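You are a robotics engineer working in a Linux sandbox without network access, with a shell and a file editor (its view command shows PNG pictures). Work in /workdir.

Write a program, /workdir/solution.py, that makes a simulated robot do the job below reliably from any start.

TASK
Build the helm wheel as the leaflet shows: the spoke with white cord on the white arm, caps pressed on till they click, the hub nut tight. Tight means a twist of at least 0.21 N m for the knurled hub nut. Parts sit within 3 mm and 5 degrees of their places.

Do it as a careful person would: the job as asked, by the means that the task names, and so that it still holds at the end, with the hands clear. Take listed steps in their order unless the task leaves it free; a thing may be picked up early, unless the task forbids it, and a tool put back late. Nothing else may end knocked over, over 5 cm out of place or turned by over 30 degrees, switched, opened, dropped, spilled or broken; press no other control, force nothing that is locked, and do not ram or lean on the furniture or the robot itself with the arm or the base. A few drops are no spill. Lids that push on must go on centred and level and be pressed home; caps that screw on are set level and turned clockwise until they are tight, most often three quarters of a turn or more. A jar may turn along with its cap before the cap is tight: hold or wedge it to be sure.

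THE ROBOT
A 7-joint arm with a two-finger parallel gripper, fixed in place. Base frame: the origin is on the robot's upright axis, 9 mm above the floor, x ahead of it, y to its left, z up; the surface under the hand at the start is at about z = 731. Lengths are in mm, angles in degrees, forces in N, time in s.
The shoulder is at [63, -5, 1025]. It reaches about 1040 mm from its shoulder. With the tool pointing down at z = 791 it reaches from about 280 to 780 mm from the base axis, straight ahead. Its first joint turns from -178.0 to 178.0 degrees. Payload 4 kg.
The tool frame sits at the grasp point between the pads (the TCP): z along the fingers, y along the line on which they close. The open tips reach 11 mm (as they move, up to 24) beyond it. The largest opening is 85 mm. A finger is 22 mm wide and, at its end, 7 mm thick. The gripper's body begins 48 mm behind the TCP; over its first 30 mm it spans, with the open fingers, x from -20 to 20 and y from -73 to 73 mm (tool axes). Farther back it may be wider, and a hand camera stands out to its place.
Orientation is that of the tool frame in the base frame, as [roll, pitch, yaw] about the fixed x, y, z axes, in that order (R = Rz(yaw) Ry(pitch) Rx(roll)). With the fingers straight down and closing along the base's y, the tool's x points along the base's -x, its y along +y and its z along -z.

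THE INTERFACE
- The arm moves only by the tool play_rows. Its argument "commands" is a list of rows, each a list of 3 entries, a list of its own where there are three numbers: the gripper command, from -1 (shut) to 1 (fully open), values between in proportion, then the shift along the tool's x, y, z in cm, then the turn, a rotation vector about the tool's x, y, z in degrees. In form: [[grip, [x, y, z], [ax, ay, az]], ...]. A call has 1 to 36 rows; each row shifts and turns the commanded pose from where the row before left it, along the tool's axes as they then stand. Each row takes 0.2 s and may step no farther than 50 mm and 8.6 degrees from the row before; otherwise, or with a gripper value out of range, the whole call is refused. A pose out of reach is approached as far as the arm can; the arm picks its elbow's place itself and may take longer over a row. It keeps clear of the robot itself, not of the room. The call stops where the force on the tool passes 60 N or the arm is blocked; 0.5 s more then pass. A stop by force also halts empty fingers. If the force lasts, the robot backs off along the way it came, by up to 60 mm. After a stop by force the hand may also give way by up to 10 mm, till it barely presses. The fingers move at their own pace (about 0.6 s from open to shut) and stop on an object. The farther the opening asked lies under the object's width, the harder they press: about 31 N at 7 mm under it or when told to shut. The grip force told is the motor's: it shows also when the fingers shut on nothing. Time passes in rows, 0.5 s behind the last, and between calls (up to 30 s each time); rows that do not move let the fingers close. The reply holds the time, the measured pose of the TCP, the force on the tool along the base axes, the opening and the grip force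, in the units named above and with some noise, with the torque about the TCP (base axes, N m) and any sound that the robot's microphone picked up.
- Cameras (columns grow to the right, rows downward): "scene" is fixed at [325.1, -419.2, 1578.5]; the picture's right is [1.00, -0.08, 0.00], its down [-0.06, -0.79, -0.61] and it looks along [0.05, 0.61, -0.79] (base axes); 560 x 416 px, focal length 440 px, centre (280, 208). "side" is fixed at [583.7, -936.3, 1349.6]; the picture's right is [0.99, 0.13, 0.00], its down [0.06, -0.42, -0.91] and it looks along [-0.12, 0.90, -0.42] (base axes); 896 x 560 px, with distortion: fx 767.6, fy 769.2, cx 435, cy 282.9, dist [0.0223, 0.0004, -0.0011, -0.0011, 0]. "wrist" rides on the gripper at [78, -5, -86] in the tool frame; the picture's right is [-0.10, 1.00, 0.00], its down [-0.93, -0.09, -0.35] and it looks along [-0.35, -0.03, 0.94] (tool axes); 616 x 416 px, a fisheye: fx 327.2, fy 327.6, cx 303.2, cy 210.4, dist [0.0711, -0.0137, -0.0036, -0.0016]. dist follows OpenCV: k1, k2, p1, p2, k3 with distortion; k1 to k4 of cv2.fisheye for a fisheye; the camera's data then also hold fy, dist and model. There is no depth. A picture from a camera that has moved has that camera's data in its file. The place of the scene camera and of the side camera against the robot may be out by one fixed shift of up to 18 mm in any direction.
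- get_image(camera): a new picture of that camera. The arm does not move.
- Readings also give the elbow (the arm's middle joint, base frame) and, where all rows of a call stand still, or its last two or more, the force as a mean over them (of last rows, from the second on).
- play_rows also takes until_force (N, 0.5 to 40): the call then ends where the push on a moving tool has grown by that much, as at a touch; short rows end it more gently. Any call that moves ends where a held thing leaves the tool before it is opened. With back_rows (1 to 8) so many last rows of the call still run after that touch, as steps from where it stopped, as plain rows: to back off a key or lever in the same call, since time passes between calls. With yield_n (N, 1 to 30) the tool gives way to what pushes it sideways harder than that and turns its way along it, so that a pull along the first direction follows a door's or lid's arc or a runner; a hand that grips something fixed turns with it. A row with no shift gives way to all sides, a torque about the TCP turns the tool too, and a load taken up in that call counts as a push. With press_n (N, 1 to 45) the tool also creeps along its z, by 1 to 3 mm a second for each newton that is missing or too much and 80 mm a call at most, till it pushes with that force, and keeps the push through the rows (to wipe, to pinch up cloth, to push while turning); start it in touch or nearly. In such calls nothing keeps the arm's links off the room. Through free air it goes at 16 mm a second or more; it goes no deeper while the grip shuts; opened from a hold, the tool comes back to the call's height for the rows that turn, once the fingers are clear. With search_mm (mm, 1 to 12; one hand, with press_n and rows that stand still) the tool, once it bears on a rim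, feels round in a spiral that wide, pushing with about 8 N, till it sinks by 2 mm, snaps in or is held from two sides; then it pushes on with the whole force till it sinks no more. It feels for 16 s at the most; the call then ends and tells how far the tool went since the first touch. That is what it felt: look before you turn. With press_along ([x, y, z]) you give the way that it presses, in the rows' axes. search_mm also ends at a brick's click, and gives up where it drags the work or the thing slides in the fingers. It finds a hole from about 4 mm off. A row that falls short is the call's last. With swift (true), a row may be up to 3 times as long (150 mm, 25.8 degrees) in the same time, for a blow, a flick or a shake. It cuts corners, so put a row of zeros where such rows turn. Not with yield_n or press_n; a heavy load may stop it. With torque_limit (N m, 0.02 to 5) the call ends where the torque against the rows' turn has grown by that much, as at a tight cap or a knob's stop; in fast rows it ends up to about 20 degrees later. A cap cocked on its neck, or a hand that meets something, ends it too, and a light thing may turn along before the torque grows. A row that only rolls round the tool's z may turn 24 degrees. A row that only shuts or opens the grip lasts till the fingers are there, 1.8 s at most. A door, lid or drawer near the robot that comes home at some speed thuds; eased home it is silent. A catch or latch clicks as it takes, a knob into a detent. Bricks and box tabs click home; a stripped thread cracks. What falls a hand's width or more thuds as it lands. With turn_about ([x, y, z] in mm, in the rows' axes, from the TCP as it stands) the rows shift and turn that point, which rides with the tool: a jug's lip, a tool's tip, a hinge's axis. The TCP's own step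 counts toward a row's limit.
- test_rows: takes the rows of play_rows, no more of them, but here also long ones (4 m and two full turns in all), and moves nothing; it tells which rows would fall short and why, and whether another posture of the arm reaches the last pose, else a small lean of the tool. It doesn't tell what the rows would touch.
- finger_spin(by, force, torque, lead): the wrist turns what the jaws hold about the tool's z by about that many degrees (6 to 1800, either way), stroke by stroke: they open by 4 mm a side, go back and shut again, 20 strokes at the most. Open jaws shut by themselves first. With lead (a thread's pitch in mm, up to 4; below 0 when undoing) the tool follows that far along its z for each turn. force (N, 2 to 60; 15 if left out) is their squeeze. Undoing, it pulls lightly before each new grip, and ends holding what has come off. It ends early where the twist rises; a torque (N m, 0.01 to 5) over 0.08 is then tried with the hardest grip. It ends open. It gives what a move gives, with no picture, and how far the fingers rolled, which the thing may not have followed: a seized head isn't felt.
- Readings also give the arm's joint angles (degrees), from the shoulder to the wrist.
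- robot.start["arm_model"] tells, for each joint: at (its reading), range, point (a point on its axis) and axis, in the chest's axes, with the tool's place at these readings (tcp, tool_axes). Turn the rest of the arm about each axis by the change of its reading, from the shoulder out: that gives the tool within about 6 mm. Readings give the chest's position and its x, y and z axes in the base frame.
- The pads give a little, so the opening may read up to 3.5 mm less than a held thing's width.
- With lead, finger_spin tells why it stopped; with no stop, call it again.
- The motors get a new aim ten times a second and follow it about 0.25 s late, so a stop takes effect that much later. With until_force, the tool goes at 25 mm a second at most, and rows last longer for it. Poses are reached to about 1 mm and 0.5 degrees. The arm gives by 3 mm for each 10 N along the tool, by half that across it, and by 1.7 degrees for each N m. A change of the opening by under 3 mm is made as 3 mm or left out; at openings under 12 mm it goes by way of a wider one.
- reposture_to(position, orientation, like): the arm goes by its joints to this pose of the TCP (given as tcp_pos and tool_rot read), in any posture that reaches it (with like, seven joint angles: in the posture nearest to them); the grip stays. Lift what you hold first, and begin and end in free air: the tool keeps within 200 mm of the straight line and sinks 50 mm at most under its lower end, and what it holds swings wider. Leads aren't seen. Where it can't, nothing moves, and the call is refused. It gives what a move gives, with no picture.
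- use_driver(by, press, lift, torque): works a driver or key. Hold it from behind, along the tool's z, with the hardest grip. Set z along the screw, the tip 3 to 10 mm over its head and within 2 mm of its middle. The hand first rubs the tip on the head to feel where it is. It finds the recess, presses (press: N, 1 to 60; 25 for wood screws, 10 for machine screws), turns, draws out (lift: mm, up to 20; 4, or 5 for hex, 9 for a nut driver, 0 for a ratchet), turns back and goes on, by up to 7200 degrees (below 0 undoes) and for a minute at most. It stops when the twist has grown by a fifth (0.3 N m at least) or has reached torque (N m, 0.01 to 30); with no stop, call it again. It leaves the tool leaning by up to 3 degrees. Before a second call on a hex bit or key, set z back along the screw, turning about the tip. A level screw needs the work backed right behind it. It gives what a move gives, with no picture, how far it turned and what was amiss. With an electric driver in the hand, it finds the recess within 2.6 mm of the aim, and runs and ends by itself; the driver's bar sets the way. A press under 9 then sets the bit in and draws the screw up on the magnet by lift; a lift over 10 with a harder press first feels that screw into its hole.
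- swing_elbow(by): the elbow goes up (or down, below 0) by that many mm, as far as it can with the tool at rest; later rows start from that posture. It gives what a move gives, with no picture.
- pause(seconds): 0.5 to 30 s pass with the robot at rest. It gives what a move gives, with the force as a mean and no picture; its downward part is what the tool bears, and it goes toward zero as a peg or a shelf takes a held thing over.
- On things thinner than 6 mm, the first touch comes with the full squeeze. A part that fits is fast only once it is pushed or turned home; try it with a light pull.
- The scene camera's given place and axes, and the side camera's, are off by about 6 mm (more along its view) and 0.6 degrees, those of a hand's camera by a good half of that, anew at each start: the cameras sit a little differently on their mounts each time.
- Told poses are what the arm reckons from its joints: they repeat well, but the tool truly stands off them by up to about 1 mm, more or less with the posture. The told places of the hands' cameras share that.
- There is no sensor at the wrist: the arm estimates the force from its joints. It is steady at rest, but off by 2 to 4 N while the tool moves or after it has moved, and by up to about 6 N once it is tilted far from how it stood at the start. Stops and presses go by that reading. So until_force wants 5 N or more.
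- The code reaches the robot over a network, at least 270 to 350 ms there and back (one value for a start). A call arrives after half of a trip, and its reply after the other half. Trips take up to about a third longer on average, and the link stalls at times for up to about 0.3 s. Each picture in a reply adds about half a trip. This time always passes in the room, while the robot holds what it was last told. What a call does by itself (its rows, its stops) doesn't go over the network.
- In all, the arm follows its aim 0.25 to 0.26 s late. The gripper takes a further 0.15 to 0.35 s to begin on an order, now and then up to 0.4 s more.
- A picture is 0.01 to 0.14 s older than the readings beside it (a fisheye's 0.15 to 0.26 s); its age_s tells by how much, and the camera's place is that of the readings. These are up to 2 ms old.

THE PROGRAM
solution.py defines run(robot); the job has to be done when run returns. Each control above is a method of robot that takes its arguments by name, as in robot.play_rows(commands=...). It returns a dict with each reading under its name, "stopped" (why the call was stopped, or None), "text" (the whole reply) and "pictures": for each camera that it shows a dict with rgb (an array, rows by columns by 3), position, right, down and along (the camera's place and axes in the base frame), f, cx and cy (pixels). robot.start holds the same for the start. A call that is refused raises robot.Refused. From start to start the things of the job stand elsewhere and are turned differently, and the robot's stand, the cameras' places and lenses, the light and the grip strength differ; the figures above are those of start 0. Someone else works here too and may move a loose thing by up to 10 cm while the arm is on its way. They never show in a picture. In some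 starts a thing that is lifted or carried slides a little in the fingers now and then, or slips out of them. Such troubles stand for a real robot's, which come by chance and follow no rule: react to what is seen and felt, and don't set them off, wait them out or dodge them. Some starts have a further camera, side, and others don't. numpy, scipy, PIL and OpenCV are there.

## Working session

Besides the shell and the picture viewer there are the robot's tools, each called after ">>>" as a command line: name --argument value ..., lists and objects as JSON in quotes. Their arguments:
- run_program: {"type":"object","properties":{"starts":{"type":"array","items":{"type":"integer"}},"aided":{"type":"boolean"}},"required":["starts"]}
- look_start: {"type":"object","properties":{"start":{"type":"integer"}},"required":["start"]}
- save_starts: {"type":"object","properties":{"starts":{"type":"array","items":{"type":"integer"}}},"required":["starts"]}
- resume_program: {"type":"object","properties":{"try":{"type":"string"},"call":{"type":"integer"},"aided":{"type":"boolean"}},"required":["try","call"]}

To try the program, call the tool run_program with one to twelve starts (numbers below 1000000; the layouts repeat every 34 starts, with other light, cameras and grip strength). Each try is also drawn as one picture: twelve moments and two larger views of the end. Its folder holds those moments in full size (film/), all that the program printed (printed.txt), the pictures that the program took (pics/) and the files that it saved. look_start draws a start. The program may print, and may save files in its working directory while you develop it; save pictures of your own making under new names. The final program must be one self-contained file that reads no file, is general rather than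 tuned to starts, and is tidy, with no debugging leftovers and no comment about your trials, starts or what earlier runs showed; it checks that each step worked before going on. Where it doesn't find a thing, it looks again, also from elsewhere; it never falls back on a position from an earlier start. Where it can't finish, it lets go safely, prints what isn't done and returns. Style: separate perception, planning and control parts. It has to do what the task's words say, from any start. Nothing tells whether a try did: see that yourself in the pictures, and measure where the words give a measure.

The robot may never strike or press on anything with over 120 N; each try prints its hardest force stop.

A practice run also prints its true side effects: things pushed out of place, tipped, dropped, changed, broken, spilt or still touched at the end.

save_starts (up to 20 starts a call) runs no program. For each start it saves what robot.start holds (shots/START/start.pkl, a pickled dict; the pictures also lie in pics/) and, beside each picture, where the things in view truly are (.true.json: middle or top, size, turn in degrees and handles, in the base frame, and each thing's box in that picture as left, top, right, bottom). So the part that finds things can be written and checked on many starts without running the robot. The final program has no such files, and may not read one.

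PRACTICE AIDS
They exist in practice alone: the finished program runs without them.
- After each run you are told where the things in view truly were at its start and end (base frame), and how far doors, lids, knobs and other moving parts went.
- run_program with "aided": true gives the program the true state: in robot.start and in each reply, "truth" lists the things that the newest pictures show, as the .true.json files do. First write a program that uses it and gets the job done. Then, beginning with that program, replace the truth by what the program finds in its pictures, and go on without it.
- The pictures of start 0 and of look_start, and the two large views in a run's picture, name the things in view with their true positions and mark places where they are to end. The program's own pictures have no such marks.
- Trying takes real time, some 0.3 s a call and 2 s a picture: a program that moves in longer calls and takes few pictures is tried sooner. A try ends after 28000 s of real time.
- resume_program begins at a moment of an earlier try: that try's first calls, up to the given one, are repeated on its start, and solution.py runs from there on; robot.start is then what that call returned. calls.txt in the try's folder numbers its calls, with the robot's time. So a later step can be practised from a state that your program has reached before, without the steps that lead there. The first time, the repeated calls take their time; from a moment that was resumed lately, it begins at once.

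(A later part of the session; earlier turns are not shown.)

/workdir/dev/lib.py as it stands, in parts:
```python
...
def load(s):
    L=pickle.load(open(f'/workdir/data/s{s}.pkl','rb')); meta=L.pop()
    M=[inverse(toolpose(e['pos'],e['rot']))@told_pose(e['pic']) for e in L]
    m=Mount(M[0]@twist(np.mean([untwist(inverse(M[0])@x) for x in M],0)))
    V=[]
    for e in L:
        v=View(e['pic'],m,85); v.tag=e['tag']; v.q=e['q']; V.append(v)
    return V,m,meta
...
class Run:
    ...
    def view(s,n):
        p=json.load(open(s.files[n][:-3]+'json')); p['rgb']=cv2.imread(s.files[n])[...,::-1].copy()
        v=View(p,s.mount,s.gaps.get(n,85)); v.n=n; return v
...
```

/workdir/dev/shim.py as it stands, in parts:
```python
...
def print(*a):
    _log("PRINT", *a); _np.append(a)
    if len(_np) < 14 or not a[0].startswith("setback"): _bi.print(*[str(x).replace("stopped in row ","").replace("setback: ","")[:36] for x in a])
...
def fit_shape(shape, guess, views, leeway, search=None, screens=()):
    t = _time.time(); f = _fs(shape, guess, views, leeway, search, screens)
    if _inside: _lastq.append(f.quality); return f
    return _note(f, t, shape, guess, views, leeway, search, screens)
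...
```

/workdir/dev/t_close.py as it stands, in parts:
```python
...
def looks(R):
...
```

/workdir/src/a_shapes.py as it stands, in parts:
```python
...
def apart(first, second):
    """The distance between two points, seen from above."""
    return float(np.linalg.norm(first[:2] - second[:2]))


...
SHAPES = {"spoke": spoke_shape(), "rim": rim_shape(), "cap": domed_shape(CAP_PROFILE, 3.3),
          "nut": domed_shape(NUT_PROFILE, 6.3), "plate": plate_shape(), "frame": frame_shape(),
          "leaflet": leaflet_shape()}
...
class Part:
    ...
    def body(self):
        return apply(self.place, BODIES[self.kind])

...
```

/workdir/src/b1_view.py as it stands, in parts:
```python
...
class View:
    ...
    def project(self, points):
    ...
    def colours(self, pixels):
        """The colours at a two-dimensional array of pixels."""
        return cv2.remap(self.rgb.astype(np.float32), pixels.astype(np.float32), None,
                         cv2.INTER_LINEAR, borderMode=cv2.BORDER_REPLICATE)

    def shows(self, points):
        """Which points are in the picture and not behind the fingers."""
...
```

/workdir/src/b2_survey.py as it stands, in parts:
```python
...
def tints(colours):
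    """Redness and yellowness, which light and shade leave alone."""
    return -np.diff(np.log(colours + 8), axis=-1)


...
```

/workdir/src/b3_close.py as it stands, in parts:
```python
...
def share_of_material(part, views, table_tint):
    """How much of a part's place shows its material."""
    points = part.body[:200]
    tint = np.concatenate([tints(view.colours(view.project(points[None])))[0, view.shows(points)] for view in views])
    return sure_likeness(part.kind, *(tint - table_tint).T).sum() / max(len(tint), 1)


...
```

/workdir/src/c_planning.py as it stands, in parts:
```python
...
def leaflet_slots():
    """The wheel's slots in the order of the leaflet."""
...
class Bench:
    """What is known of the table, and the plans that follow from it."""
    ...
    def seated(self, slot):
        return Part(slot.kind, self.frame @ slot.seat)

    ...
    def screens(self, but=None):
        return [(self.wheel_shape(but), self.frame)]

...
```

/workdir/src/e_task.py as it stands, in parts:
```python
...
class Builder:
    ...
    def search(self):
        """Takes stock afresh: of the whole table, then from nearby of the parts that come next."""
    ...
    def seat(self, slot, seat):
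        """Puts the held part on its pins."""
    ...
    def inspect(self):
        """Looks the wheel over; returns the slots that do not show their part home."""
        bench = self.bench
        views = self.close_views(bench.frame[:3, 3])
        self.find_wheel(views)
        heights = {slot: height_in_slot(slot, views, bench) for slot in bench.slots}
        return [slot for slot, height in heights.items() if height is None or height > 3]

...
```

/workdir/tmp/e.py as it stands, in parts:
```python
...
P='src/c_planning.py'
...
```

>>> run_program --starts '[33,34,35,37,38,42,43,46,47,48,55,56]' --aided false

```text
start 33: the program ran to its end; ended at 1395 s after 548 calls; force stops 0; side effects: none; picture: runs/015_start33/film.png
truly, at the start (base frame, mm): wheel frame middle [455.0, -39.0, 772.0], turned -84.0 degrees; king spoke middle [572.0, 397.0, 755.0], turned -87.0 degrees; spoke middle [278.0, 223.0, 755.0], turned -80.0 degrees; spoke middle [523.0, -496.0, 755.0], turned 73.0 degrees; spoke middle [795.0, -303.0, 755.0], turned -22.0 degrees; spoke middle [402.0, -547.0, 755.0], turned -57.0 degrees; spoke middle [630.0, -260.0, 755.0], turned 105.0 degrees; rim piece middle [564.0, 169.0, 755.0], turned -158.0 degrees; rim piece middle [397.0, -323.0, 755.0], turned -74.0 degrees; rim piece middle [418.0, 272.0, 755.0], turned -94.0 degrees; rim piece middle [276.0, -136.0, 755.0], turned 99.0 degrees; rim piece middle [367.0, 325.0, 755.0], turned 76.0 degrees; rim piece middle [499.0, 343.0, 755.0], turned 84.0 degrees; hub plate middle [506.0, -341.0, 753.0], turned -120.0 degrees; pin cap middle [332.0, -198.0, 752.0], turned -52.0 degrees; pin cap middle [564.0, -520.0, 752.0], turned -12.0 degrees
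truly, at the end (base frame, mm): wheel frame middle [454.0, -40.0, 772.0], turned -84.0 degrees; king spoke middle [465.0, -150.0, 759.0], turned -84.0 degrees; spoke middle [353.0, 6.0, 759.0], turned 156.0 degrees; spoke middle [443.0, 71.0, 759.0], turned 96.0 degrees; spoke middle [364.0, -104.0, 759.0], turned -144.0 degrees; spoke middle [556.0, -86.0, 759.0], turned -24.0 degrees; spoke middle [545.0, 25.0, 759.0], turned 35.0 degrees; rim piece middle [522.0, -135.0, 759.0], turned -144.0 degrees; rim piece middle [406.0, -146.0, 759.0], turned 156.0 degrees; rim piece middle [338.0, -51.0, 759.0], turned 96.0 degrees; rim piece middle [570.0, -28.0, 759.0], turned -84.0 degrees; rim piece middle [502.0, 67.0, 759.0], turned -24.0 degrees; rim piece middle [386.0, 55.0, 759.0], turned 36.0 degrees; hub plate middle [455.0, -40.0, 777.0], turned -84.0 degrees; pin cap middle [467.0, -160.0, 776.0], turned 45.0 degrees; pin cap middle [442.0, 81.0, 776.0], turned -21.0 degrees
the wheel is built

start 34: the program ran to its end; ended at 1483 s after 571 calls; force stops 0; side effects: none; picture: runs/015_start34/film.png
truly, at the start (base frame, mm): wheel frame middle [349.0, 392.0, 758.0], turned -40.0 degrees; king spoke middle [351.0, 667.0, 741.0], turned -134.0 degrees; spoke middle [51.0, 482.0, 741.0], turned -66.0 degrees; spoke middle [427.0, 89.0, 741.0], turned -62.0 degrees; spoke middle [141.0, 550.0, 741.0], turned -42.0 degrees; spoke middle [145.0, 665.0, 741.0], turned -68.0 degrees; spoke middle [330.0, 782.0, 741.0], turned -174.0 degrees; rim piece middle [295.0, 157.0, 741.0], turned -40.0 degrees; rim piece middle [119.0, 470.0, 741.0], turned -66.0 degrees; rim piece middle [569.0, -8.0, 741.0], turned 143.0 degrees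; rim piece middle [504.0, -52.0, 741.0], turned 130.0 degrees; rim piece middle [600.0, 190.0, 741.0], turned -67.0 degrees; rim piece middle [658.0, 223.0, 741.0], turned -67.0 degrees; hub plate middle [740.0, 94.0, 739.0], turned 52.0 degrees; pin cap middle [490.0, -115.0, 738.0], turned -130.0 degrees; pin cap middle [562.0, -174.0, 738.0], turned 177.0 degrees
truly, at the end (base frame, mm): wheel frame middle [333.0, 387.0, 758.0], turned -41.0 degrees; king spoke middle [417.0, 314.0, 745.0], turned -41.0 degrees; spoke middle [228.0, 350.0, 745.0], turned -161.0 degrees; spoke middle [438.0, 423.0, 745.0], turned 19.0 degrees; spoke middle [312.0, 278.0, 745.0], turned -101.0 degrees; spoke middle [249.0, 460.0, 745.0], turned 139.0 degrees; spoke middle [354.0, 496.0, 745.0], turned 79.0 degrees; rim piece middle [257.0, 298.0, 745.0], turned 139.0 degrees; rim piece middle [219.0, 408.0, 745.0], turned 79.0 degrees; rim piece middle [371.0, 277.0, 745.0], turned -161.0 degrees; rim piece middle [409.0, 475.0, 745.0], turned -41.0 degrees; rim piece middle [295.0, 497.0, 745.0], turned 19.0 degrees; rim piece middle [447.0, 365.0, 745.0], turned -101.0 degrees; hub plate middle [333.0, 387.0, 763.0], turned 87.0 degrees; pin cap middle [311.0, 268.0, 762.0], turned -66.0 degrees; pin cap middle [425.0, 308.0, 762.0], turned -57.0 degrees
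not done: cap 4, cap 6

start 35: the program ran to its end; ended at 1524 s after 606 calls; force stops 0; side effects: none; picture: runs/015_start35/film.png
truly, at the start (base frame, mm): wheel frame middle [316.0, 414.0, 765.0], turned 132.0 degrees; king spoke middle [290.0, 731.0, 748.0], turned 54.0 degrees; spoke middle [108.0, 339.0, 748.0], turned -43.0 degrees; spoke middle [510.0, 166.0, 748.0], turned -46.0 degrees; spoke middle [82.0, 541.0, 748.0], turned 46.0 degrees; spoke middle [700.0, 301.0, 748.0], turned 138.0 degrees; spoke middle [2.0, 641.0, 748.0], turned -32.0 degrees; rim piece middle [394.0, 95.0, 748.0], turned -50.0 degrees; rim piece middle [200.0, 548.0, 748.0], turned -141.0 degrees; rim piece middle [67.0, 806.0, 748.0], turned -72.0 degrees; rim piece middle [553.0, 212.0, 748.0], turned -37.0 degrees; rim piece middle [539.0, 291.0, 748.0], turned -29.0 degrees; rim piece middle [465.0, 125.0, 748.0], turned 136.0 degrees; hub plate middle [581.0, 41.0, 746.0], turned -144.0 degrees; pin cap middle [643.0, -21.0, 745.0], turned -107.0 degrees; pin cap middle [423.0, 289.0, 745.0], turned -117.0 degrees
truly, at the end (base frame, mm): wheel frame middle [316.0, 414.0, 765.0], turned 132.0 degrees; king spoke middle [241.0, 497.0, 752.0], turned 132.0 degrees; spoke middle [281.0, 308.0, 752.0], turned -108.0 degrees; spoke middle [425.0, 436.0, 752.0], turned 12.0 degrees; spoke middle [390.0, 331.0, 752.0], turned -48.0 degrees; spoke middle [350.0, 519.0, 752.0], turned 72.0 degrees; spoke middle [207.0, 391.0, 752.0], turned -168.0 degrees; rim piece middle [291.0, 528.0, 752.0], turned 12.0 degrees; rim piece middle [205.0, 450.0, 752.0], turned 71.0 degrees; rim piece middle [403.0, 491.0, 752.0], turned -48.0 degrees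; rim piece middle [229.0, 336.0, 752.0], turned 131.0 degrees; rim piece middle [340.0, 300.0, 752.0], turned -168.0 degrees; rim piece middle [426.0, 378.0, 752.0], turned -108.0 degrees; hub plate middle [316.0, 414.0, 770.0], turned -72.0 degrees; pin cap middle [278.0, 299.0, 769.0], turned -35.0 degrees; pin cap middle [197.0, 389.0, 769.0], turned -110.0 degrees
the wheel is built

start 37: the program ran to its end; ended at 1457 s after 582 calls; force stops 0; side effects: none; picture: runs/015_start37/film.png
truly, at the start (base frame, mm): wheel frame middle [429.0, 424.0, 761.0], turned -67.0 degrees; king spoke middle [329.0, 615.0, 744.0], turned -147.0 degrees; spoke middle [72.0, 470.0, 744.0], turned -47.0 degrees; spoke middle [793.0, 143.0, 744.0], turned 23.0 degrees; spoke middle [328.0, 213.0, 744.0], turned -84.0 degrees; spoke middle [203.0, 682.0, 744.0], turned -58.0 degrees; spoke middle [69.0, 581.0, 744.0], turned 117.0 degrees; rim piece middle [191.0, 602.0, 744.0], turned 125.0 degrees; rim piece middle [477.0, 73.0, 744.0], turned -57.0 degrees; rim piece middle [533.0, 106.0, 744.0], turned -61.0 degrees; rim piece middle [574.0, 151.0, 744.0], turned -60.0 degrees; rim piece middle [482.0, 756.0, 744.0], turned 17.0 degrees; rim piece middle [639.0, 10.0, 744.0], turned 177.0 degrees; hub plate middle [797.0, 22.0, 742.0], turned 38.0 degrees; pin cap middle [506.0, -66.0, 741.0], turned 139.0 degrees; pin cap middle [731.0, 54.0, 741.0], turned 11.0 degrees
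truly, at the end (base frame, mm): wheel frame middle [400.0, 407.0, 761.0], turned -65.0 degrees; king spoke middle [447.0, 305.0, 748.0], turned -65.0 degrees; spoke middle [289.0, 417.0, 748.0], turned 175.0 degrees; spoke middle [465.0, 497.0, 748.0], turned 54.0 degrees; spoke middle [336.0, 316.0, 748.0], turned -125.0 degrees; spoke middle [354.0, 507.0, 748.0], turned 115.0 degrees; spoke middle [511.0, 397.0, 748.0], turned -5.0 degrees; rim piece middle [305.0, 474.0, 748.0], turned 54.0 degrees; rim piece middle [411.0, 522.0, 748.0], turned -4.0 degrees; rim piece middle [295.0, 358.0, 748.0], turned 115.0 degrees; rim piece middle [389.0, 290.0, 748.0], turned 175.0 degrees; rim piece middle [506.0, 456.0, 748.0], turned -65.0 degrees; rim piece middle [495.0, 340.0, 748.0], turned -125.0 degrees; hub plate middle [400.0, 407.0, 766.0], turned 94.0 degrees; pin cap middle [330.0, 308.0, 765.0], turned -151.0 degrees; pin cap middle [280.0, 418.0, 765.0], turned 51.0 degrees
the wheel is built

start 38: the program ran to its end; ended at 1582 s after 638 calls; force stops 0; side effects: none; picture: runs/015_start38/film.png
truly, at the start (base frame, mm): wheel frame middle [387.0, 464.0, 775.0], turned 124.0 degrees; king spoke middle [169.0, 577.0, 758.0], turned 116.0 degrees; spoke middle [484.0, 219.0, 758.0], turned -118.0 degrees; spoke middle [95.0, 580.0, 758.0], turned -61.0 degrees; spoke middle [202.0, 624.0, 758.0], turned 120.0 degrees; spoke middle [236.0, 678.0, 758.0], turned -41.0 degrees; spoke middle [436.0, 762.0, 758.0], turned -133.0 degrees; rim piece middle [479.0, 8.0, 758.0], turned -52.0 degrees; rim piece middle [51.0, 517.0, 758.0], turned 109.0 degrees; rim piece middle [558.0, 87.0, 758.0], turned -29.0 degrees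; rim piece middle [605.0, 132.0, 758.0], turned -54.0 degrees; rim piece middle [607.0, 252.0, 758.0], turned -70.0 degrees; rim piece middle [736.0, 213.0, 758.0], turned -88.0 degrees; hub plate middle [755.0, 33.0, 756.0], turned 93.0 degrees; pin cap middle [370.0, 127.0, 755.0], turned 41.0 degrees; pin cap middle [631.0, 29.0, 755.0], turned 163.0 degrees
truly, at the end (base frame, mm): wheel frame middle [359.0, 464.0, 775.0], turned 125.0 degrees; king spoke middle [295.0, 555.0, 762.0], turned 125.0 degrees; spoke middle [423.0, 372.0, 762.0], turned -55.0 degrees; spoke middle [311.0, 363.0, 762.0], turned -115.0 degrees; spoke middle [470.0, 473.0, 762.0], turned 5.0 degrees; spoke middle [248.0, 455.0, 762.0], turned -175.0 degrees; spoke middle [406.0, 564.0, 762.0], turned 65.0 degrees; rim piece middle [349.0, 580.0, 762.0], turned 5.0 degrees; rim piece middle [254.0, 514.0, 762.0], turned 64.0 degrees; rim piece middle [264.0, 398.0, 762.0], turned 125.0 degrees; rim piece middle [368.0, 348.0, 762.0], turned -175.0 degrees; rim piece middle [465.0, 414.0, 762.0], turned -115.0 degrees; rim piece middle [455.0, 530.0, 762.0], turned -55.0 degrees; hub plate middle [360.0, 464.0, 780.0], turned 159.0 degrees; pin cap middle [238.0, 454.0, 780.0], turned 60.0 degrees; pin cap middle [307.0, 354.0, 780.0], turned -132.0 degrees
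3: the held thing left the tool; the
20: the held thing left the tool; th
the wheel is built

start 42: the program ran to its end; ended at 1499 s after 597 calls; force stops 0; side effects: none; picture: runs/015_start42/film.png
truly, at the start (base frame, mm): wheel frame middle [417.0, 342.0, 773.0], turned -50.0 degrees; king spoke middle [567.0, 83.0, 756.0], turned 110.0 degrees; spoke middle [79.0, 476.0, 756.0], turned -56.0 degrees; spoke middle [130.0, 521.0, 756.0], turned -43.0 degrees; spoke middle [225.0, 427.0, 756.0], turned 38.0 degrees; spoke middle [208.0, 561.0, 756.0], turned 119.0 degrees; spoke middle [242.0, 672.0, 756.0], turned -44.0 degrees; rim piece middle [516.0, -17.0, 756.0], turned -42.0 degrees; rim piece middle [494.0, 566.0, 756.0], turned -37.0 degrees; rim piece middle [757.0, 261.0, 756.0], turned 43.0 degrees; rim piece middle [696.0, -6.0, 756.0], turned 81.0 degrees; rim piece middle [700.0, 116.0, 756.0], turned -53.0 degrees; rim piece middle [656.0, 298.0, 756.0], turned -121.0 degrees; hub plate middle [911.0, 158.0, 754.0], turned -9.0 degrees; pin cap middle [721.0, -116.0, 753.0], turned -165.0 degrees; pin cap middle [759.0, -144.0, 753.0], turned -39.0 degrees
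truly, at the end (base frame, mm): wheel frame middle [418.0, 342.0, 773.0], turned -50.0 degrees; king spoke middle [490.0, 258.0, 760.0], turned -50.0 degrees; spoke middle [309.0, 322.0, 760.0], turned -170.0 degrees; spoke middle [455.0, 447.0, 760.0], turned 70.0 degrees; spoke middle [346.0, 427.0, 760.0], turned 130.0 degrees; spoke middle [380.0, 238.0, 760.0], turned -110.0 degrees; spoke middle [528.0, 362.0, 760.0], turned 10.0 degrees; rim piece middle [330.0, 267.0, 760.0], turned 130.0 degrees; rim piece middle [507.0, 418.0, 760.0], turned -50.0 degrees; rim piece middle [308.0, 381.0, 760.0], turned 70.0 degrees; rim piece middle [438.0, 228.0, 760.0], turned -169.0 degrees; rim piece middle [397.0, 457.0, 760.0], turned 10.0 degrees; rim piece middle [528.0, 303.0, 760.0], turned -110.0 degrees; hub plate middle [418.0, 343.0, 778.0], turned 77.0 degrees; pin cap middle [377.0, 228.0, 778.0], turned -110.0 degrees; pin cap middle [459.0, 456.0, 778.0], turned -102.0 degrees
the spoke does not lie as it did
the wheel is built

start 43: the program ran to its end; ended at 1617 s after 624 calls; force stops 0; side effects: none; picture: runs/015_start43/film.png
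truly, at the start (base frame, mm): wheel frame middle [386.0, 69.0, 759.0], turned 178.0 degrees; king spoke middle [729.0, 349.0, 742.0], turned -50.0 degrees; spoke middle [708.0, -363.0, 742.0], turned -100.0 degrees; spoke middle [375.0, 347.0, 742.0], turned -95.0 degrees; spoke middle [449.0, 400.0, 742.0], turned 89.0 degrees; spoke middle [334.0, 353.0, 742.0], turned 86.0 degrees; spoke middle [633.0, 155.0, 742.0], turned 81.0 degrees; rim piece middle [330.0, -531.0, 742.0], turned -156.0 degrees; rim piece middle [358.0, -292.0, 742.0], turned -88.0 degrees; rim piece middle [479.0, -342.0, 742.0], turned 174.0 degrees; rim piece middle [317.0, -189.0, 742.0], turned 10.0 degrees; rim piece middle [518.0, -229.0, 742.0], turned 90.0 degrees; rim piece middle [515.0, 326.0, 742.0], turned 101.0 degrees; hub plate middle [514.0, -547.0, 740.0], turned 174.0 degrees; pin cap middle [299.0, -296.0, 739.0], turned -172.0 degrees; pin cap middle [545.0, -298.0, 739.0], turned -91.0 degrees
truly, at the end (base frame, mm): wheel frame middle [457.0, 88.0, 759.0], turned 178.0 degrees; king spoke middle [346.0, 93.0, 746.0], turned 178.0 degrees; spoke middle [568.0, 83.0, 746.0], turned -2.0 degrees; spoke middle [516.0, 182.0, 746.0], turned 58.0 degrees; spoke middle [397.0, -6.0, 746.0], turned -122.0 degrees; spoke middle [405.0, 187.0, 746.0], turned 118.0 degrees; spoke middle [509.0, -10.0, 746.0], turned -63.0 degrees; rim piece middle [555.0, 25.0, 746.0], turned -122.0 degrees; rim piece middle [358.0, 151.0, 746.0], turned 58.0 degrees; rim piece middle [452.0, -28.0, 746.0], turned 177.0 degrees; rim piece middle [560.0, 143.0, 746.0], turned -62.0 degrees; rim piece middle [353.0, 35.0, 746.0], turned 117.0 degrees; rim piece middle [462.0, 205.0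, 746.0], turned -3.0 degrees; hub plate middle [457.0, 88.0, 764.0], turned -107.0 degrees; pin cap middle [392.0, -14.0, 764.0], turned -100.0 degrees; pin cap middle [522.0, 190.0, 764.0], turned -155.0 degrees
the spoke does not lie as it did
5: the held thing left the tool; the
24: the held thing left the tool; th
the wheel is built

start 46: the program ran to its end; ended at 1552 s after 602 calls; force stops 0; side effects: none; picture: runs/015_start46/film.png
truly, at the start (base frame, mm): wheel frame middle [421.0, 62.0, 772.0], turned 91.0 degrees; king spoke middle [466.0, -214.0, 755.0], turned -93.0 degrees; spoke middle [474.0, 337.0, 755.0], turned -115.0 degrees; spoke middle [291.0, -309.0, 755.0], turned -101.0 degrees; spoke middle [406.0, 335.0, 755.0], turned 88.0 degrees; spoke middle [448.0, -410.0, 755.0], turned 75.0 degrees; spoke middle [613.0, 38.0, 755.0], turned 91.0 degrees; rim piece middle [346.0, 301.0, 755.0], turned 79.0 degrees; rim piece middle [610.0, 271.0, 755.0], turned 74.0 degrees; rim piece middle [345.0, -162.0, 755.0], turned -33.0 degrees; rim piece middle [376.0, -308.0, 755.0], turned -91.0 degrees; rim piece middle [690.0, -327.0, 755.0], turned 164.0 degrees; rim piece middle [272.0, 298.0, 755.0], turned 96.0 degrees; hub plate middle [555.0, -519.0, 753.0], turned -50.0 degrees; pin cap middle [372.0, -522.0, 752.0], turned 175.0 degrees; pin cap middle [303.0, -420.0, 752.0], turned -136.0 degrees
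truly, at the end (base frame, mm): wheel frame middle [421.0, 61.0, 772.0], turned 90.0 degrees; king spoke middle [421.0, 172.0, 759.0], turned 91.0 degrees; spoke middle [324.0, 116.0, 759.0], turned 150.0 degrees; spoke middle [326.0, 5.0, 759.0], turned -149.0 degrees; spoke middle [517.0, 118.0, 759.0], turned 30.0 degrees; spoke middle [422.0, -50.0, 759.0], turned -89.0 degrees; spoke middle [518.0, 7.0, 759.0], turned -29.0 degrees; rim piece middle [362.0, 162.0, 759.0], turned 30.0 degrees; rim piece middle [479.0, 163.0, 759.0], turned -29.0 degrees; rim piece middle [305.0, 60.0, 759.0], turned 90.0 degrees; rim piece middle [363.0, -40.0, 759.0], turned 150.0 degrees; rim piece middle [480.0, -39.0, 759.0], turned -149.0 degrees; rim piece middle [538.0, 63.0, 759.0], turned -89.0 degrees; hub plate middle [422.0, 62.0, 777.0], turned -4.0 degrees; pin cap middle [316.0, 121.0, 776.0], turned -121.0 degrees; pin cap middle [526.0, 123.0, 776.0], turned 166.0 degrees
12: the held thing left the tool; th
the wheel is built

start 47: the program ran to its end; ended at 1457 s after 560 calls; force stops 0; side effects: none; picture: runs/015_start47/film.png
truly, at the start (base frame, mm): wheel frame middle [267.0, 441.0, 766.0], turned -59.0 degrees; king spoke middle [24.0, 652.0, 749.0], turned -41.0 degrees; spoke middle [-151.0, 537.0, 749.0], turned 150.0 degrees; spoke middle [508.0, 253.0, 749.0], turned 148.0 degrees; spoke middle [471.0, 177.0, 749.0], turned -65.0 degrees; spoke middle [555.0, 402.0, 749.0], turned -32.0 degrees; spoke middle [95.0, 810.0, 749.0], turned 129.0 degrees; rim piece middle [293.0, 175.0, 749.0], turned 141.0 degrees; rim piece middle [74.0, 469.0, 749.0], turned -141.0 degrees; rim piece middle [634.0, 29.0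, 749.0], turned 47.0 degrees; rim piece middle [-51.0, 605.0, 749.0], turned 124.0 degrees; rim piece middle [83.0, 666.0, 749.0], turned 156.0 degrees; rim piece middle [717.0, 514.0, 749.0], turned 81.0 degrees; hub plate middle [681.0, 193.0, 747.0], turned 165.0 degrees; pin cap middle [366.0, 225.0, 746.0], turned 4.0 degrees; pin cap middle [371.0, 112.0, 746.0], turned 122.0 degrees
truly, at the end (base frame, mm): wheel frame middle [267.0, 441.0, 766.0], turned -59.0 degrees; king spoke middle [324.0, 346.0, 753.0], turned -59.0 degrees; spoke middle [321.0, 538.0, 753.0], turned 61.0 degrees; spoke middle [213.0, 344.0, 753.0], turned -119.0 degrees; spoke middle [378.0, 443.0, 753.0], turned 1.0 degrees; spoke middle [210.0, 537.0, 753.0], turned 121.0 degrees; spoke middle [156.0, 439.0, 753.0], turned -179.0 degrees; rim piece middle [369.0, 385.0, 753.0], turned -119.0 degrees; rim piece middle [269.0, 325.0, 753.0], turned -179.0 degrees; rim piece middle [265.0, 558.0, 753.0], turned 1.0 degrees; rim piece middle [165.0, 498.0, 753.0], turned 61.0 degrees; rim piece middle [168.0, 382.0, 753.0], turned 121.0 degrees; rim piece middle [367.0, 501.0, 753.0], turned -59.0 degrees; hub plate middle [268.0, 442.0, 771.0], turned -149.0 degrees; pin cap middle [208.0, 335.0, 770.0], turned 20.0 degrees; pin cap middle [146.0, 439.0, 770.0], turned 139.0 degrees
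the wheel is built

start 48: the program ran to its end; ended at 1769 s after 734 calls; force stops 0; side effects: none; picture: runs/015_start48/film.png
truly, at the start (base frame, mm): wheel frame middle [328.0, 512.0, 762.0], turned -129.0 degrees; king spoke middle [170.0, 715.0, 745.0], turned -34.0 degrees; spoke middle [592.0, 274.0, 745.0], turned -25.0 degrees; spoke middle [24.0, 665.0, 745.0], turned 150.0 degrees; spoke middle [548.0, 226.0, 745.0], turned -29.0 degrees; spoke middle [119.0, 652.0, 745.0], turned -39.0 degrees; spoke middle [187.0, 761.0, 745.0], turned -37.0 degrees; rim piece middle [531.0, 400.0, 745.0], turned 45.0 degrees; rim piece middle [558.0, 140.0, 745.0], turned -57.0 degrees; rim piece middle [739.0, -12.0, 745.0], turned 123.0 degrees; rim piece middle [216.0, 837.0, 745.0], turned -32.0 degrees; rim piece middle [-69.0, 608.0, 745.0], turned -69.0 degrees; rim piece middle [814.0, 383.0, 745.0], turned 68.0 degrees; hub plate middle [747.0, 167.0, 743.0], turned -125.0 degrees; pin cap middle [555.0, 20.0, 742.0], turned 149.0 degrees; pin cap middle [512.0, 35.0, 742.0], turned 138.0 degrees
truly, at the end (base frame, mm): wheel frame middle [327.0, 513.0, 762.0], turned -129.0 degrees; king spoke middle [258.0, 426.0, 749.0], turned -129.0 degrees; spoke middle [368.0, 409.0, 749.0], turned -69.0 degrees; spoke middle [217.0, 530.0, 749.0], turned 171.0 degrees; spoke middle [438.0, 496.0, 749.0], turned -9.0 degrees; spoke middle [287.0, 617.0, 749.0], turned 111.0 degrees; spoke middle [397.0, 600.0, 749.0], turned 51.0 degrees; rim piece middle [345.0, 628.0, 749.0], turned -9.0 degrees; rim piece middle [436.0, 555.0, 749.0], turned -69.0 degrees; rim piece middle [418.0, 440.0, 749.0], turned -129.0 degrees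; rim piece middle [236.0, 586.0, 749.0], turned 51.0 degrees; rim piece middle [219.0, 471.0, 749.0], turned 112.0 degrees; rim piece middle [310.0, 398.0, 749.0], turned 171.0 degrees; hub plate middle [327.0, 514.0, 767.0], turned -85.0 degrees; pin cap middle [284.0, 626.0, 767.0], turned 126.0 degrees; pin cap middle [371.0, 400.0, 767.0], turned -140.0 degrees
5: the held thing left the tool; the
the spoke does not lie as it did
16: the held thing left the tool; th
3: the held thing left the tool; the
8: the held thing left the tool; the
the wheel is built

start 55: the program ran to its end; ended at 1696 s after 674 calls; force stops 0; side effects: none; picture: runs/015_start55/film.png
truly, at the start (base frame, mm): wheel frame middle [392.0, 474.0, 774.0], turned -131.0 degrees; king spoke middle [795.0, 426.0, 757.0], turned 136.0 degrees; spoke middle [220.0, 788.0, 757.0], turned -179.0 degrees; spoke middle [194.0, 511.0, 757.0], turned 36.0 degrees; spoke middle [2.0, 577.0, 757.0], turned -39.0 degrees; spoke middle [56.0, 662.0, 757.0], turned -29.0 degrees; spoke middle [81.0, 747.0, 757.0], turned 141.0 degrees; rim piece middle [414.0, 166.0, 757.0], turned 39.0 degrees; rim piece middle [530.0, 68.0, 757.0], turned 32.0 degrees; rim piece middle [783.0, -16.0, 757.0], turned -143.0 degrees; rim piece middle [620.0, 197.0, 757.0], turned -29.0 degrees; rim piece middle [629.0, 291.0, 757.0], turned -14.0 degrees; rim piece middle [49.0, 407.0, 757.0], turned 142.0 degrees; hub plate middle [795.0, 192.0, 755.0], turned 156.0 degrees; pin cap middle [281.0, 203.0, 754.0], turned -44.0 degrees; pin cap middle [588.0, 134.0, 754.0], turned -107.0 degrees
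truly, at the end (base frame, mm): wheel frame middle [360.0, 455.0, 774.0], turned -127.0 degrees; king spoke middle [293.0, 367.0, 761.0], turned -127.0 degrees; spoke middle [428.0, 544.0, 761.0], turned 53.0 degrees; spoke middle [470.0, 441.0, 761.0], turned -7.0 degrees; spoke middle [318.0, 558.0, 761.0], turned 113.0 degrees; spoke middle [403.0, 353.0, 761.0], turned -68.0 degrees; spoke middle [250.0, 469.0, 761.0], turned 173.0 degrees; rim piece middle [253.0, 410.0, 761.0], turned 112.0 degrees; rim piece middle [375.0, 571.0, 761.0], turned -8.0 degrees; rim piece middle [468.0, 500.0, 761.0], turned -67.0 degrees; rim piece middle [345.0, 340.0, 761.0], turned 172.0 degrees; rim piece middle [453.0, 385.0, 761.0], turned -128.0 degrees; rim piece middle [268.0, 526.0, 761.0], turned 53.0 degrees; hub plate middle [361.0, 456.0, 779.0], turned -172.0 degrees; pin cap middle [287.0, 359.0, 778.0], turned -36.0 degrees; pin cap middle [480.0, 440.0, 778.0], turned 21.0 degrees
8: the held thing left the tool; the
the wheel has moved
the cap does not lie as it did
the wheel is built

start 56: the program ran to its end; ended at 1571 s after 620 calls; force stops 0; side effects: none; picture: runs/015_start56/film.png
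truly, at the start (base frame, mm): wheel frame middle [524.0, 66.0, 770.0], turned -98.0 degrees; king spoke middle [638.0, 432.0, 753.0], turned 89.0 degrees; spoke middle [305.0, 446.0, 753.0], turned -86.0 degrees; spoke middle [397.0, -240.0, 753.0], turned -84.0 degrees; spoke middle [392.0, 460.0, 753.0], turned 75.0 degrees; spoke middle [524.0, -445.0, 753.0], turned -53.0 degrees; spoke middle [483.0, 389.0, 753.0], turned -67.0 degrees; rim piece middle [450.0, 231.0, 753.0], turned -171.0 degrees; rim piece middle [445.0, -204.0, 753.0], turned -82.0 degrees; rim piece middle [505.0, -253.0, 753.0], turned -93.0 degrees; rim piece middle [646.0, -217.0, 753.0], turned 92.0 degrees; rim piece middle [518.0, 433.0, 753.0], turned 106.0 degrees; rim piece middle [746.0, -168.0, 753.0], turned 151.0 degrees; hub plate middle [811.0, -325.0, 751.0], turned -140.0 degrees; pin cap middle [470.0, -463.0, 750.0], turned 80.0 degrees; pin cap middle [684.0, -340.0, 750.0], turned -20.0 degrees
truly, at the end (base frame, mm): wheel frame middle [445.0, 42.0, 770.0], turned -98.0 degrees; king spoke middle [428.0, -68.0, 757.0], turned -98.0 degrees; spoke middle [357.0, 111.0, 757.0], turned 142.0 degrees; spoke middle [341.0, 1.0, 757.0], turned -158.0 degrees; spoke middle [532.0, -27.0, 757.0], turned -38.0 degrees; spoke middle [548.0, 83.0, 757.0], turned 22.0 degrees; spoke middle [461.0, 152.0, 757.0], turned 82.0 degrees; rim piece middle [560.0, 25.0, 757.0], turned -98.0 degrees; rim piece middle [330.0, 59.0, 757.0], turned 81.0 degrees; rim piece middle [516.0, 133.0, 757.0], turned -38.0 degrees; rim piece middle [372.0, -49.0, 757.0], turned 142.0 degrees; rim piece middle [402.0, 150.0, 757.0], turned 22.0 degrees; rim piece middle [488.0, -67.0, 757.0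], turned -158.0 degrees; hub plate middle [445.0, 42.0, 775.0], turned -174.0 degrees; pin cap middle [557.0, 86.0, 774.0], turned -3.0 degrees; pin cap middle [427.0, -78.0, 774.0], turned 62.0 degrees
the wheel frame has moved
the wheel is built
```

```bash
cd /workdir; grep -E 'height (cap|hub)|snap|press_cap' runs/015_start34/out.txt | sed -E 's/ (M|q)\[[^]]*\]//g; s/stopped in row.*(snap)/ \1/' | cut -c1-150; echo; for s in runs/015*; do echo $s $(sed -n '/== inspect/,$p' $s/out.txt | grep -E 'height (cap|hub)' | sed -E 's/.* q //' | tr '\n' '|'); done
```

```text
   height cap 6 pics 66 1 q 0.67 -1.7
== press_cap cap 6 (932s)
#347 play_rows until_force=40 n=26 g=0 d=[0.0 0.0 38.0] | t803.7 [311.1 267.6 793.4] [179.9 0.2 47.0] F[0.8 0.0 4.2] gap0.0 gf18.5 heard: snap stopped
   height cap 5 pics 69 1 q 0.80 -0.3
== press_cap cap 5 (1011s)
#370 play_rows until_force=40 n=26 g=0 d=[-0.1 0.0 38.0] | t853.7 [219.7 346.5 793.3] [180.0 0.2 65.1] F[-0.9 0.0 3.0] gap0.0 gf19.3 heard: snap stopp
   height cap 1 pics 72 1 q 0.76 0.9
== press_cap cap 1 (1100s)
#395 play_rows until_force=40 n=26 g=0 d=[0.0 0.1 38.0] | t913.8 [425.1 306.9 793.4] [-179.9 0.0 40.1] F[-0.6 -0.6 3.7] gap0.0 gf18.9 heard: snap stop
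   height cap 4 pics 75 1 q 0.63 0.2
== press_cap cap 4 (1190s)
#419 play_rows until_force=40 n=26 g=0 d=[0.0 0.0 38.0] | t972.9 [242.0 465.5 793.4] [179.7 -0.1 68.6] F[0.5 -0.9 2.8] gap0.0 gf23.3 heard: snap stopp
   height cap 2 pics 78 1 q 0.82 0.8
== press_cap cap 2 (1275s)
#443 play_rows until_force=40 n=26 g=0 d=[0.0 0.0 38.0] | t1028.9 [448.1 426.3 793.5] [-179.9 0.0 47.9] F[-2.0 -2.6 5.7] gap0.0 gf18.9 heard: snap sto
   height cap 3 pics 81 1 q 0.80 0.4
== press_cap cap 3 (1378s)
#468 play_rows until_force=40 n=26 g=0 d=[0.0 0.0 38.0] | t1091.2 [355.4 505.9 793.2] [-180.0 0.2 59.6] F[0.0 -0.9 4.9] gap0.0 gf23.5 heard: snap stop
   height hub plate pics 84 1 q 0.85 1.0
   height hub nut pics 92 1 q 0.87 6.6
   height hub nut pics 93 1 q 0.84 1.3
   height cap 1 pics 94 4 q 0.77 -0.6
   height cap 2 pics 94 4 q 0.75 0.0
   height cap 3 pics 94 4 q 0.78 -0.7
   height cap 4 pics 94 4 q 0.83 None
   height cap 5 pics 94 4 q 0.74 -0.8
   height cap 6 pics 94 4 q 0.82 None
   height hub plate pics 94 4 q 0.95 0.1
   height hub nut pics 94 4 q 0.85 -0.9

runs/015_start33 0.85 0.7|0.88 -0.2|0.82 -0.9|0.80 -1.1|0.88 -0.0|0.73 0.0|0.96 0.5|0.91 1.4|
runs/015_start34 0.77 -0.6|0.75 0.0|0.78 -0.7|0.83 None|0.74 -0.8|0.82 None|0.95 0.1|0.85 -0.9|
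runs/015_start35 0.92 -1.0|0.96 -1.2|0.85 -0.5|0.70 -0.6|0.91 -0.5|0.82 -0.5|0.94 0.3|0.86 1.3|
runs/015_start37 0.84 -0.6|0.84 -1.3|0.80 -0.2|0.81 -0.5|0.81 -0.9|0.82 0.2|0.90 0.6|0.78 1.5|
runs/015_start38 0.78 -0.8|0.88 -1.3|0.77 -0.2|0.89 -0.6|0.90 -1.0|0.84 -0.7|1.00 0.2|0.89 -0.7|
runs/015_start42 0.80 -0.4|0.78 -0.5|0.81 -0.6|0.87 -0.8|0.80 -0.8|0.82 -1.1|1.00 0.1|0.93 0.9|
runs/015_start43 0.84 -0.3|0.83 -0.5|0.83 -0.4|0.81 -0.1|0.79 0.4|0.78 -1.6|0.91 0.3|0.91 0.9|
runs/015_start46 0.72 -0.1|0.73 -0.8|0.81 -0.3|0.70 0.3|0.82 0.3|0.81 -0.4|0.92 0.5|0.89 1.1|
runs/015_start47 0.76 -2.1|0.89 -0.7|0.84 -1.0|0.88 -1.9|0.81 -2.2|0.62 -0.6|0.99 0.1|0.91 1.1|
runs/015_start48 0.78 -0.7|0.79 -1.7|0.91 -1.2|0.81 -0.5|0.92 -1.0|0.74 -0.8|0.98 0.1|0.88 0.8|
runs/015_start55 0.87 -0.2|0.83 -2.4|0.90 -1.2|0.82 -1.1|0.87 -1.6|0.79 -1.5|0.98 0.1|0.86 0.5|
runs/015_start56 0.79 -0.9|0.81 -1.0|0.88 -0.0|0.82 0.2|0.78 -0.1|0.82 -0.5|0.94 0.3|0.84 1.2|
```

View /workdir/runs/015_start34/film.png

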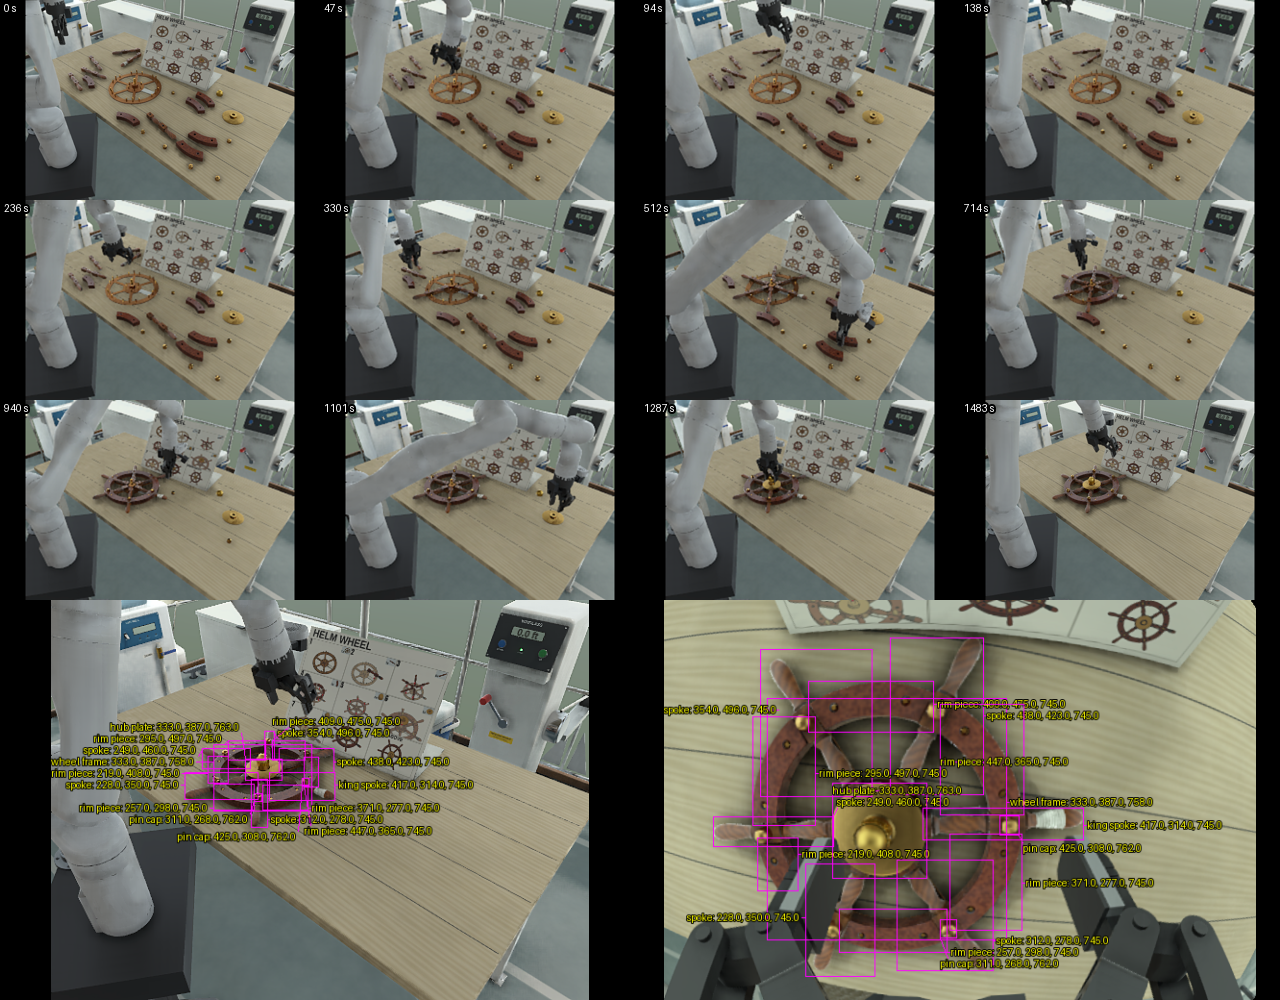

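```bash
cd /workdir && cat > dev/t_share0.py <<'E'
__name__='x'; exec(open('/workdir/dev/t_close.py').read())
# seated caps and bare pins, as seen after seating (1 view) and from close views (4)
out=[]
for d in sorted(glob.glob('runs/01[345]*'))[int(sys.argv[1])::2]:
    R=Run(d[5:]); L=open(d+'/out.txt').read()
    R.benches=[x for x in R.benches if x['leaflet'] is not None]
    cases=[]
    for m in re.finditer(r'height (cap \d|spoke \d|king spoke) pics (\d+) 1 ',L): cases.append((m[1],[int(m[2])]))
    for p,pics,b in looks(R):
        if apart(p,b['frame'][:3,3])<200: cases+=[(f'cap {k}',pics) for k in range(1,7) if apart((b['frame']@leaflet_slots()[11+k].seat)[:3,3],p)<160]
    m=re.search(r'== inspect.*?pics (\d+) 4',L,re.S)
    if m: cases+=[(f'cap {k}',list(range(int(m[1]),int(m[1])+4))) for k in range(1,7)]
    for name,pics in cases:
        if 'spoke' in name: name='cap %d'%(1 if 'king' in name else int(name[-1])+1)
        bs=[b for b in R.benches if b['pic']>=pics[-1]]
        if not bs: continue
        b=bs[0]; B=Bench(None); B.frame,B.tint=b['frame'],b['tint']
        for s,f in zip(B.slots,b['filled']): s.filled=f
        k=int(name[-1]); slot=B.slots[11+k]
        if not B.slots[k-1].filled: continue
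        V=[R.view(n) for n in pics]; seat=B.seated(slot).place
        f=fit_shape(SHAPES['cap'],seat,V,(.5,.5,4,0,0,0),(0,0,4,0,0,0),B.screens(but=slot))
        def cols(P): return np.concatenate([v.colours(v.project(P[None]))[0,v.shows(P)] for v in V])
        part=Part('cap',f.place)
        out.append(dict(run=d[5:],pics=pics,k=k,filled=slot.filled,q=f.quality,h=f.place[2,3]-seat[2,3],tint=B.tint,cap=cols(part.body[:200]),wood=cols(B.seated(B.slots[k-1]).body[:300]),share=share_of_material(part,V,B.tint)))
pickle.dump(out,open(f'tmp/share{sys.argv[1]}.pkl','wb'))
E
(python3 dev/t_share0.py 0 & python3 dev/t_share0.py 1; wait); cat > dev/t_share.py <<'E'
exec(open('/workdir/dev/lib.py').read())
D=sorted(sum((pickle.load(open(f'tmp/share{k}.pkl','rb')) for k in (0,1)),[]),key=lambda d:d['run'])
for r in sorted({d['run'] for d in D}):
    F=[d for d in D if d['run']==r and d['filled']]; E=[d for d in D if d['run']==r and not d['filled']]
    if not F: continue
    t=F[0]['tint']
    print(r[:3],r[9:],'table',t,'cap',np.median(tints(np.concatenate([d['cap'] for d in F])),0),'wood',np.median(tints(np.concatenate([d['wood'] for d in F])),0),'filled q %.2f sh %.2f | empty q %.2f sh %.2f'%(min(d['q'] for d in F),min(d['share'] for d in F),max(d['q'] for d in E),max(d['share'] for d in E)))
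E
python3 dev/t_share.py
```

```text
013 10 table [0.12 0.06] cap [0.19 0.51] wood [0.34 0.16] filled q 0.66 sh 0.80 | empty q 0.81 sh 0.20
013 11 table [0.   0.09] cap [0.08 0.58] wood [0.18 0.31] filled q 0.64 sh 0.95 | empty q 0.67 sh 0.45
013 15 table [0.06 0.18] cap [0.19 0.56] wood [0.29 0.23] filled q 0.73 sh 0.82 | empty q 0.66 sh 0.12
013 16 table [0.08 0.28] cap [0.27 0.86] wood [0.35 0.44] filled q 0.70 sh 0.94 | empty q 0.69 sh 0.11
013 17 table [0.05 0.06] cap [0.13 0.66] wood [0.24 0.31] filled q 0.64 sh 0.99 | empty q 0.65 sh 0.25
013 19 table [0.03 0.06] cap [0.12 0.58] wood [0.24 0.17] filled q 0.66 sh 0.97 | empty q 0.61 sh 0.20
013 2 table [0.2  0.08] cap [0.36 0.67] wood [0.42 0.3 ] filled q 0.65 sh 0.92 | empty q 0.51 sh 0.26
013 5 table [0.03 0.16] cap [0.16 0.95] wood [0.28 0.38] filled q 0.74 sh 0.97 | empty q 0.61 sh 0.27
013 6 table [0.04 0.14] cap [0.19 0.68] wood [0.33 0.18] filled q 0.71 sh 0.90 | empty q 0.76 sh 0.13
013 7 table [0.11 0.07] cap [0.29 0.46] wood [0.33 0.07] filled q 0.69 sh 0.72 | empty q 0.69 sh 0.15
014 18 table [0.1 0.1] cap [0.15 0.63] wood [0.37 0.24] filled q 0.65 sh 0.95 | empty q 0.65 sh 0.32
014 20 table [0.1  0.03] cap [0.13 0.6 ] wood [0.36 0.28] filled q 0.72 sh 0.96 | empty q 0.72 sh 0.27
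014 23 table [0.15 0.12] cap [0.23 0.64] wood [0.36 0.35] filled q 0.62 sh 0.96 | empty q 0.69 sh 0.49
014 24 table [0.07 0.13] cap [0.28 0.68] wood [0.35 0.17] filled q 0.61 sh 0.76 | empty q 0.65 sh 0.22
014 25 table [-0.05  0.11] cap [0.09 0.72] wood [0.21 0.25] filled q 0.69 sh 0.61 | empty q 0.59 sh 0.51
014 26 table [0.01 0.06] cap [0.16 0.51] wood [0.23 0.29] filled q 0.63 sh 0.79 | empty q 0.69 sh 0.44
014 27 table [0.05 0.05] cap [0.22 0.49] wood [0.33 0.23] filled q 0.66 sh 0.78 | empty q 0.56 sh 0.23
014 29 table [0.11 0.19] cap [0.29 0.7 ] wood [0.3 0.4] filled q 0.15 sh 0.80 | empty q 0.55 sh 0.43
014 30 table [0.11 0.1 ] cap [0.18 0.79] wood [0.28 0.32] filled q 0.61 sh 0.67 | empty q 0.54 sh 0.41
015 33 table [0.03 0.2 ] cap [0.11 0.77] wood [0.2  0.32] filled q 0.69 sh 0.98 | empty q 0.61 sh 0.13
015 34 table [0.  0.2] cap [0.16 0.49] wood [0.22 0.32] filled q 0.63 sh 0.54 | empty q 0.65 sh 0.10
015 35 table [0.15 0.16] cap [0.18 1.08] wood [0.33 0.35] filled q 0.70 sh 1.00 | empty q 0.61 sh 0.26
015 37 table [0.15 0.14] cap [0.24 0.74] wood [0.31 0.3 ] filled q 0.72 sh 0.82 | empty q 0.72 sh 0.24
015 38 table [0.16 0.11] cap [0.23 0.72] wood [0.48 0.28] filled q 0.68 sh 0.98 | empty q 0.64 sh 0.18
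015 42 table [0.11 0.2 ] cap [0.25 0.69] wood [0.37 0.33] filled q 0.64 sh 0.95 | empty q 0.78 sh 0.19
015 43 table [0.13 0.07] cap [0.27 0.63] wood [0.4  0.24] filled q 0.65 sh 0.89 | empty q 0.61 sh 0.22
015 46 table [0.08 0.23] cap [0.17 0.85] wood [0.32 0.4 ] filled q 0.63 sh 0.97 | empty q 0.58 sh 0.12
015 47 table [0.14 0.12] cap [0.25 0.8 ] wood [0.33 0.47] filled q 0.62 sh 0.73 | empty q 0.74 sh 0.64
015 48 table [0.03 0.06] cap [0.08 0.57] wood [0.22 0.34] filled q 0.69 sh 0.99 | empty q 0.77 sh 0.23
015 55 table [0.03 0.16] cap [0.14 1.  ] wood [0.28 0.39] filled q 0.79 sh 0.95 | empty q 0.60 sh 0.42
015 56 table [0.06 0.2 ] cap [0.25 0.69] wood [0.29 0.4 ] filled q 0.67 sh 0.86 | empty q 0.59 sh 0.20
```

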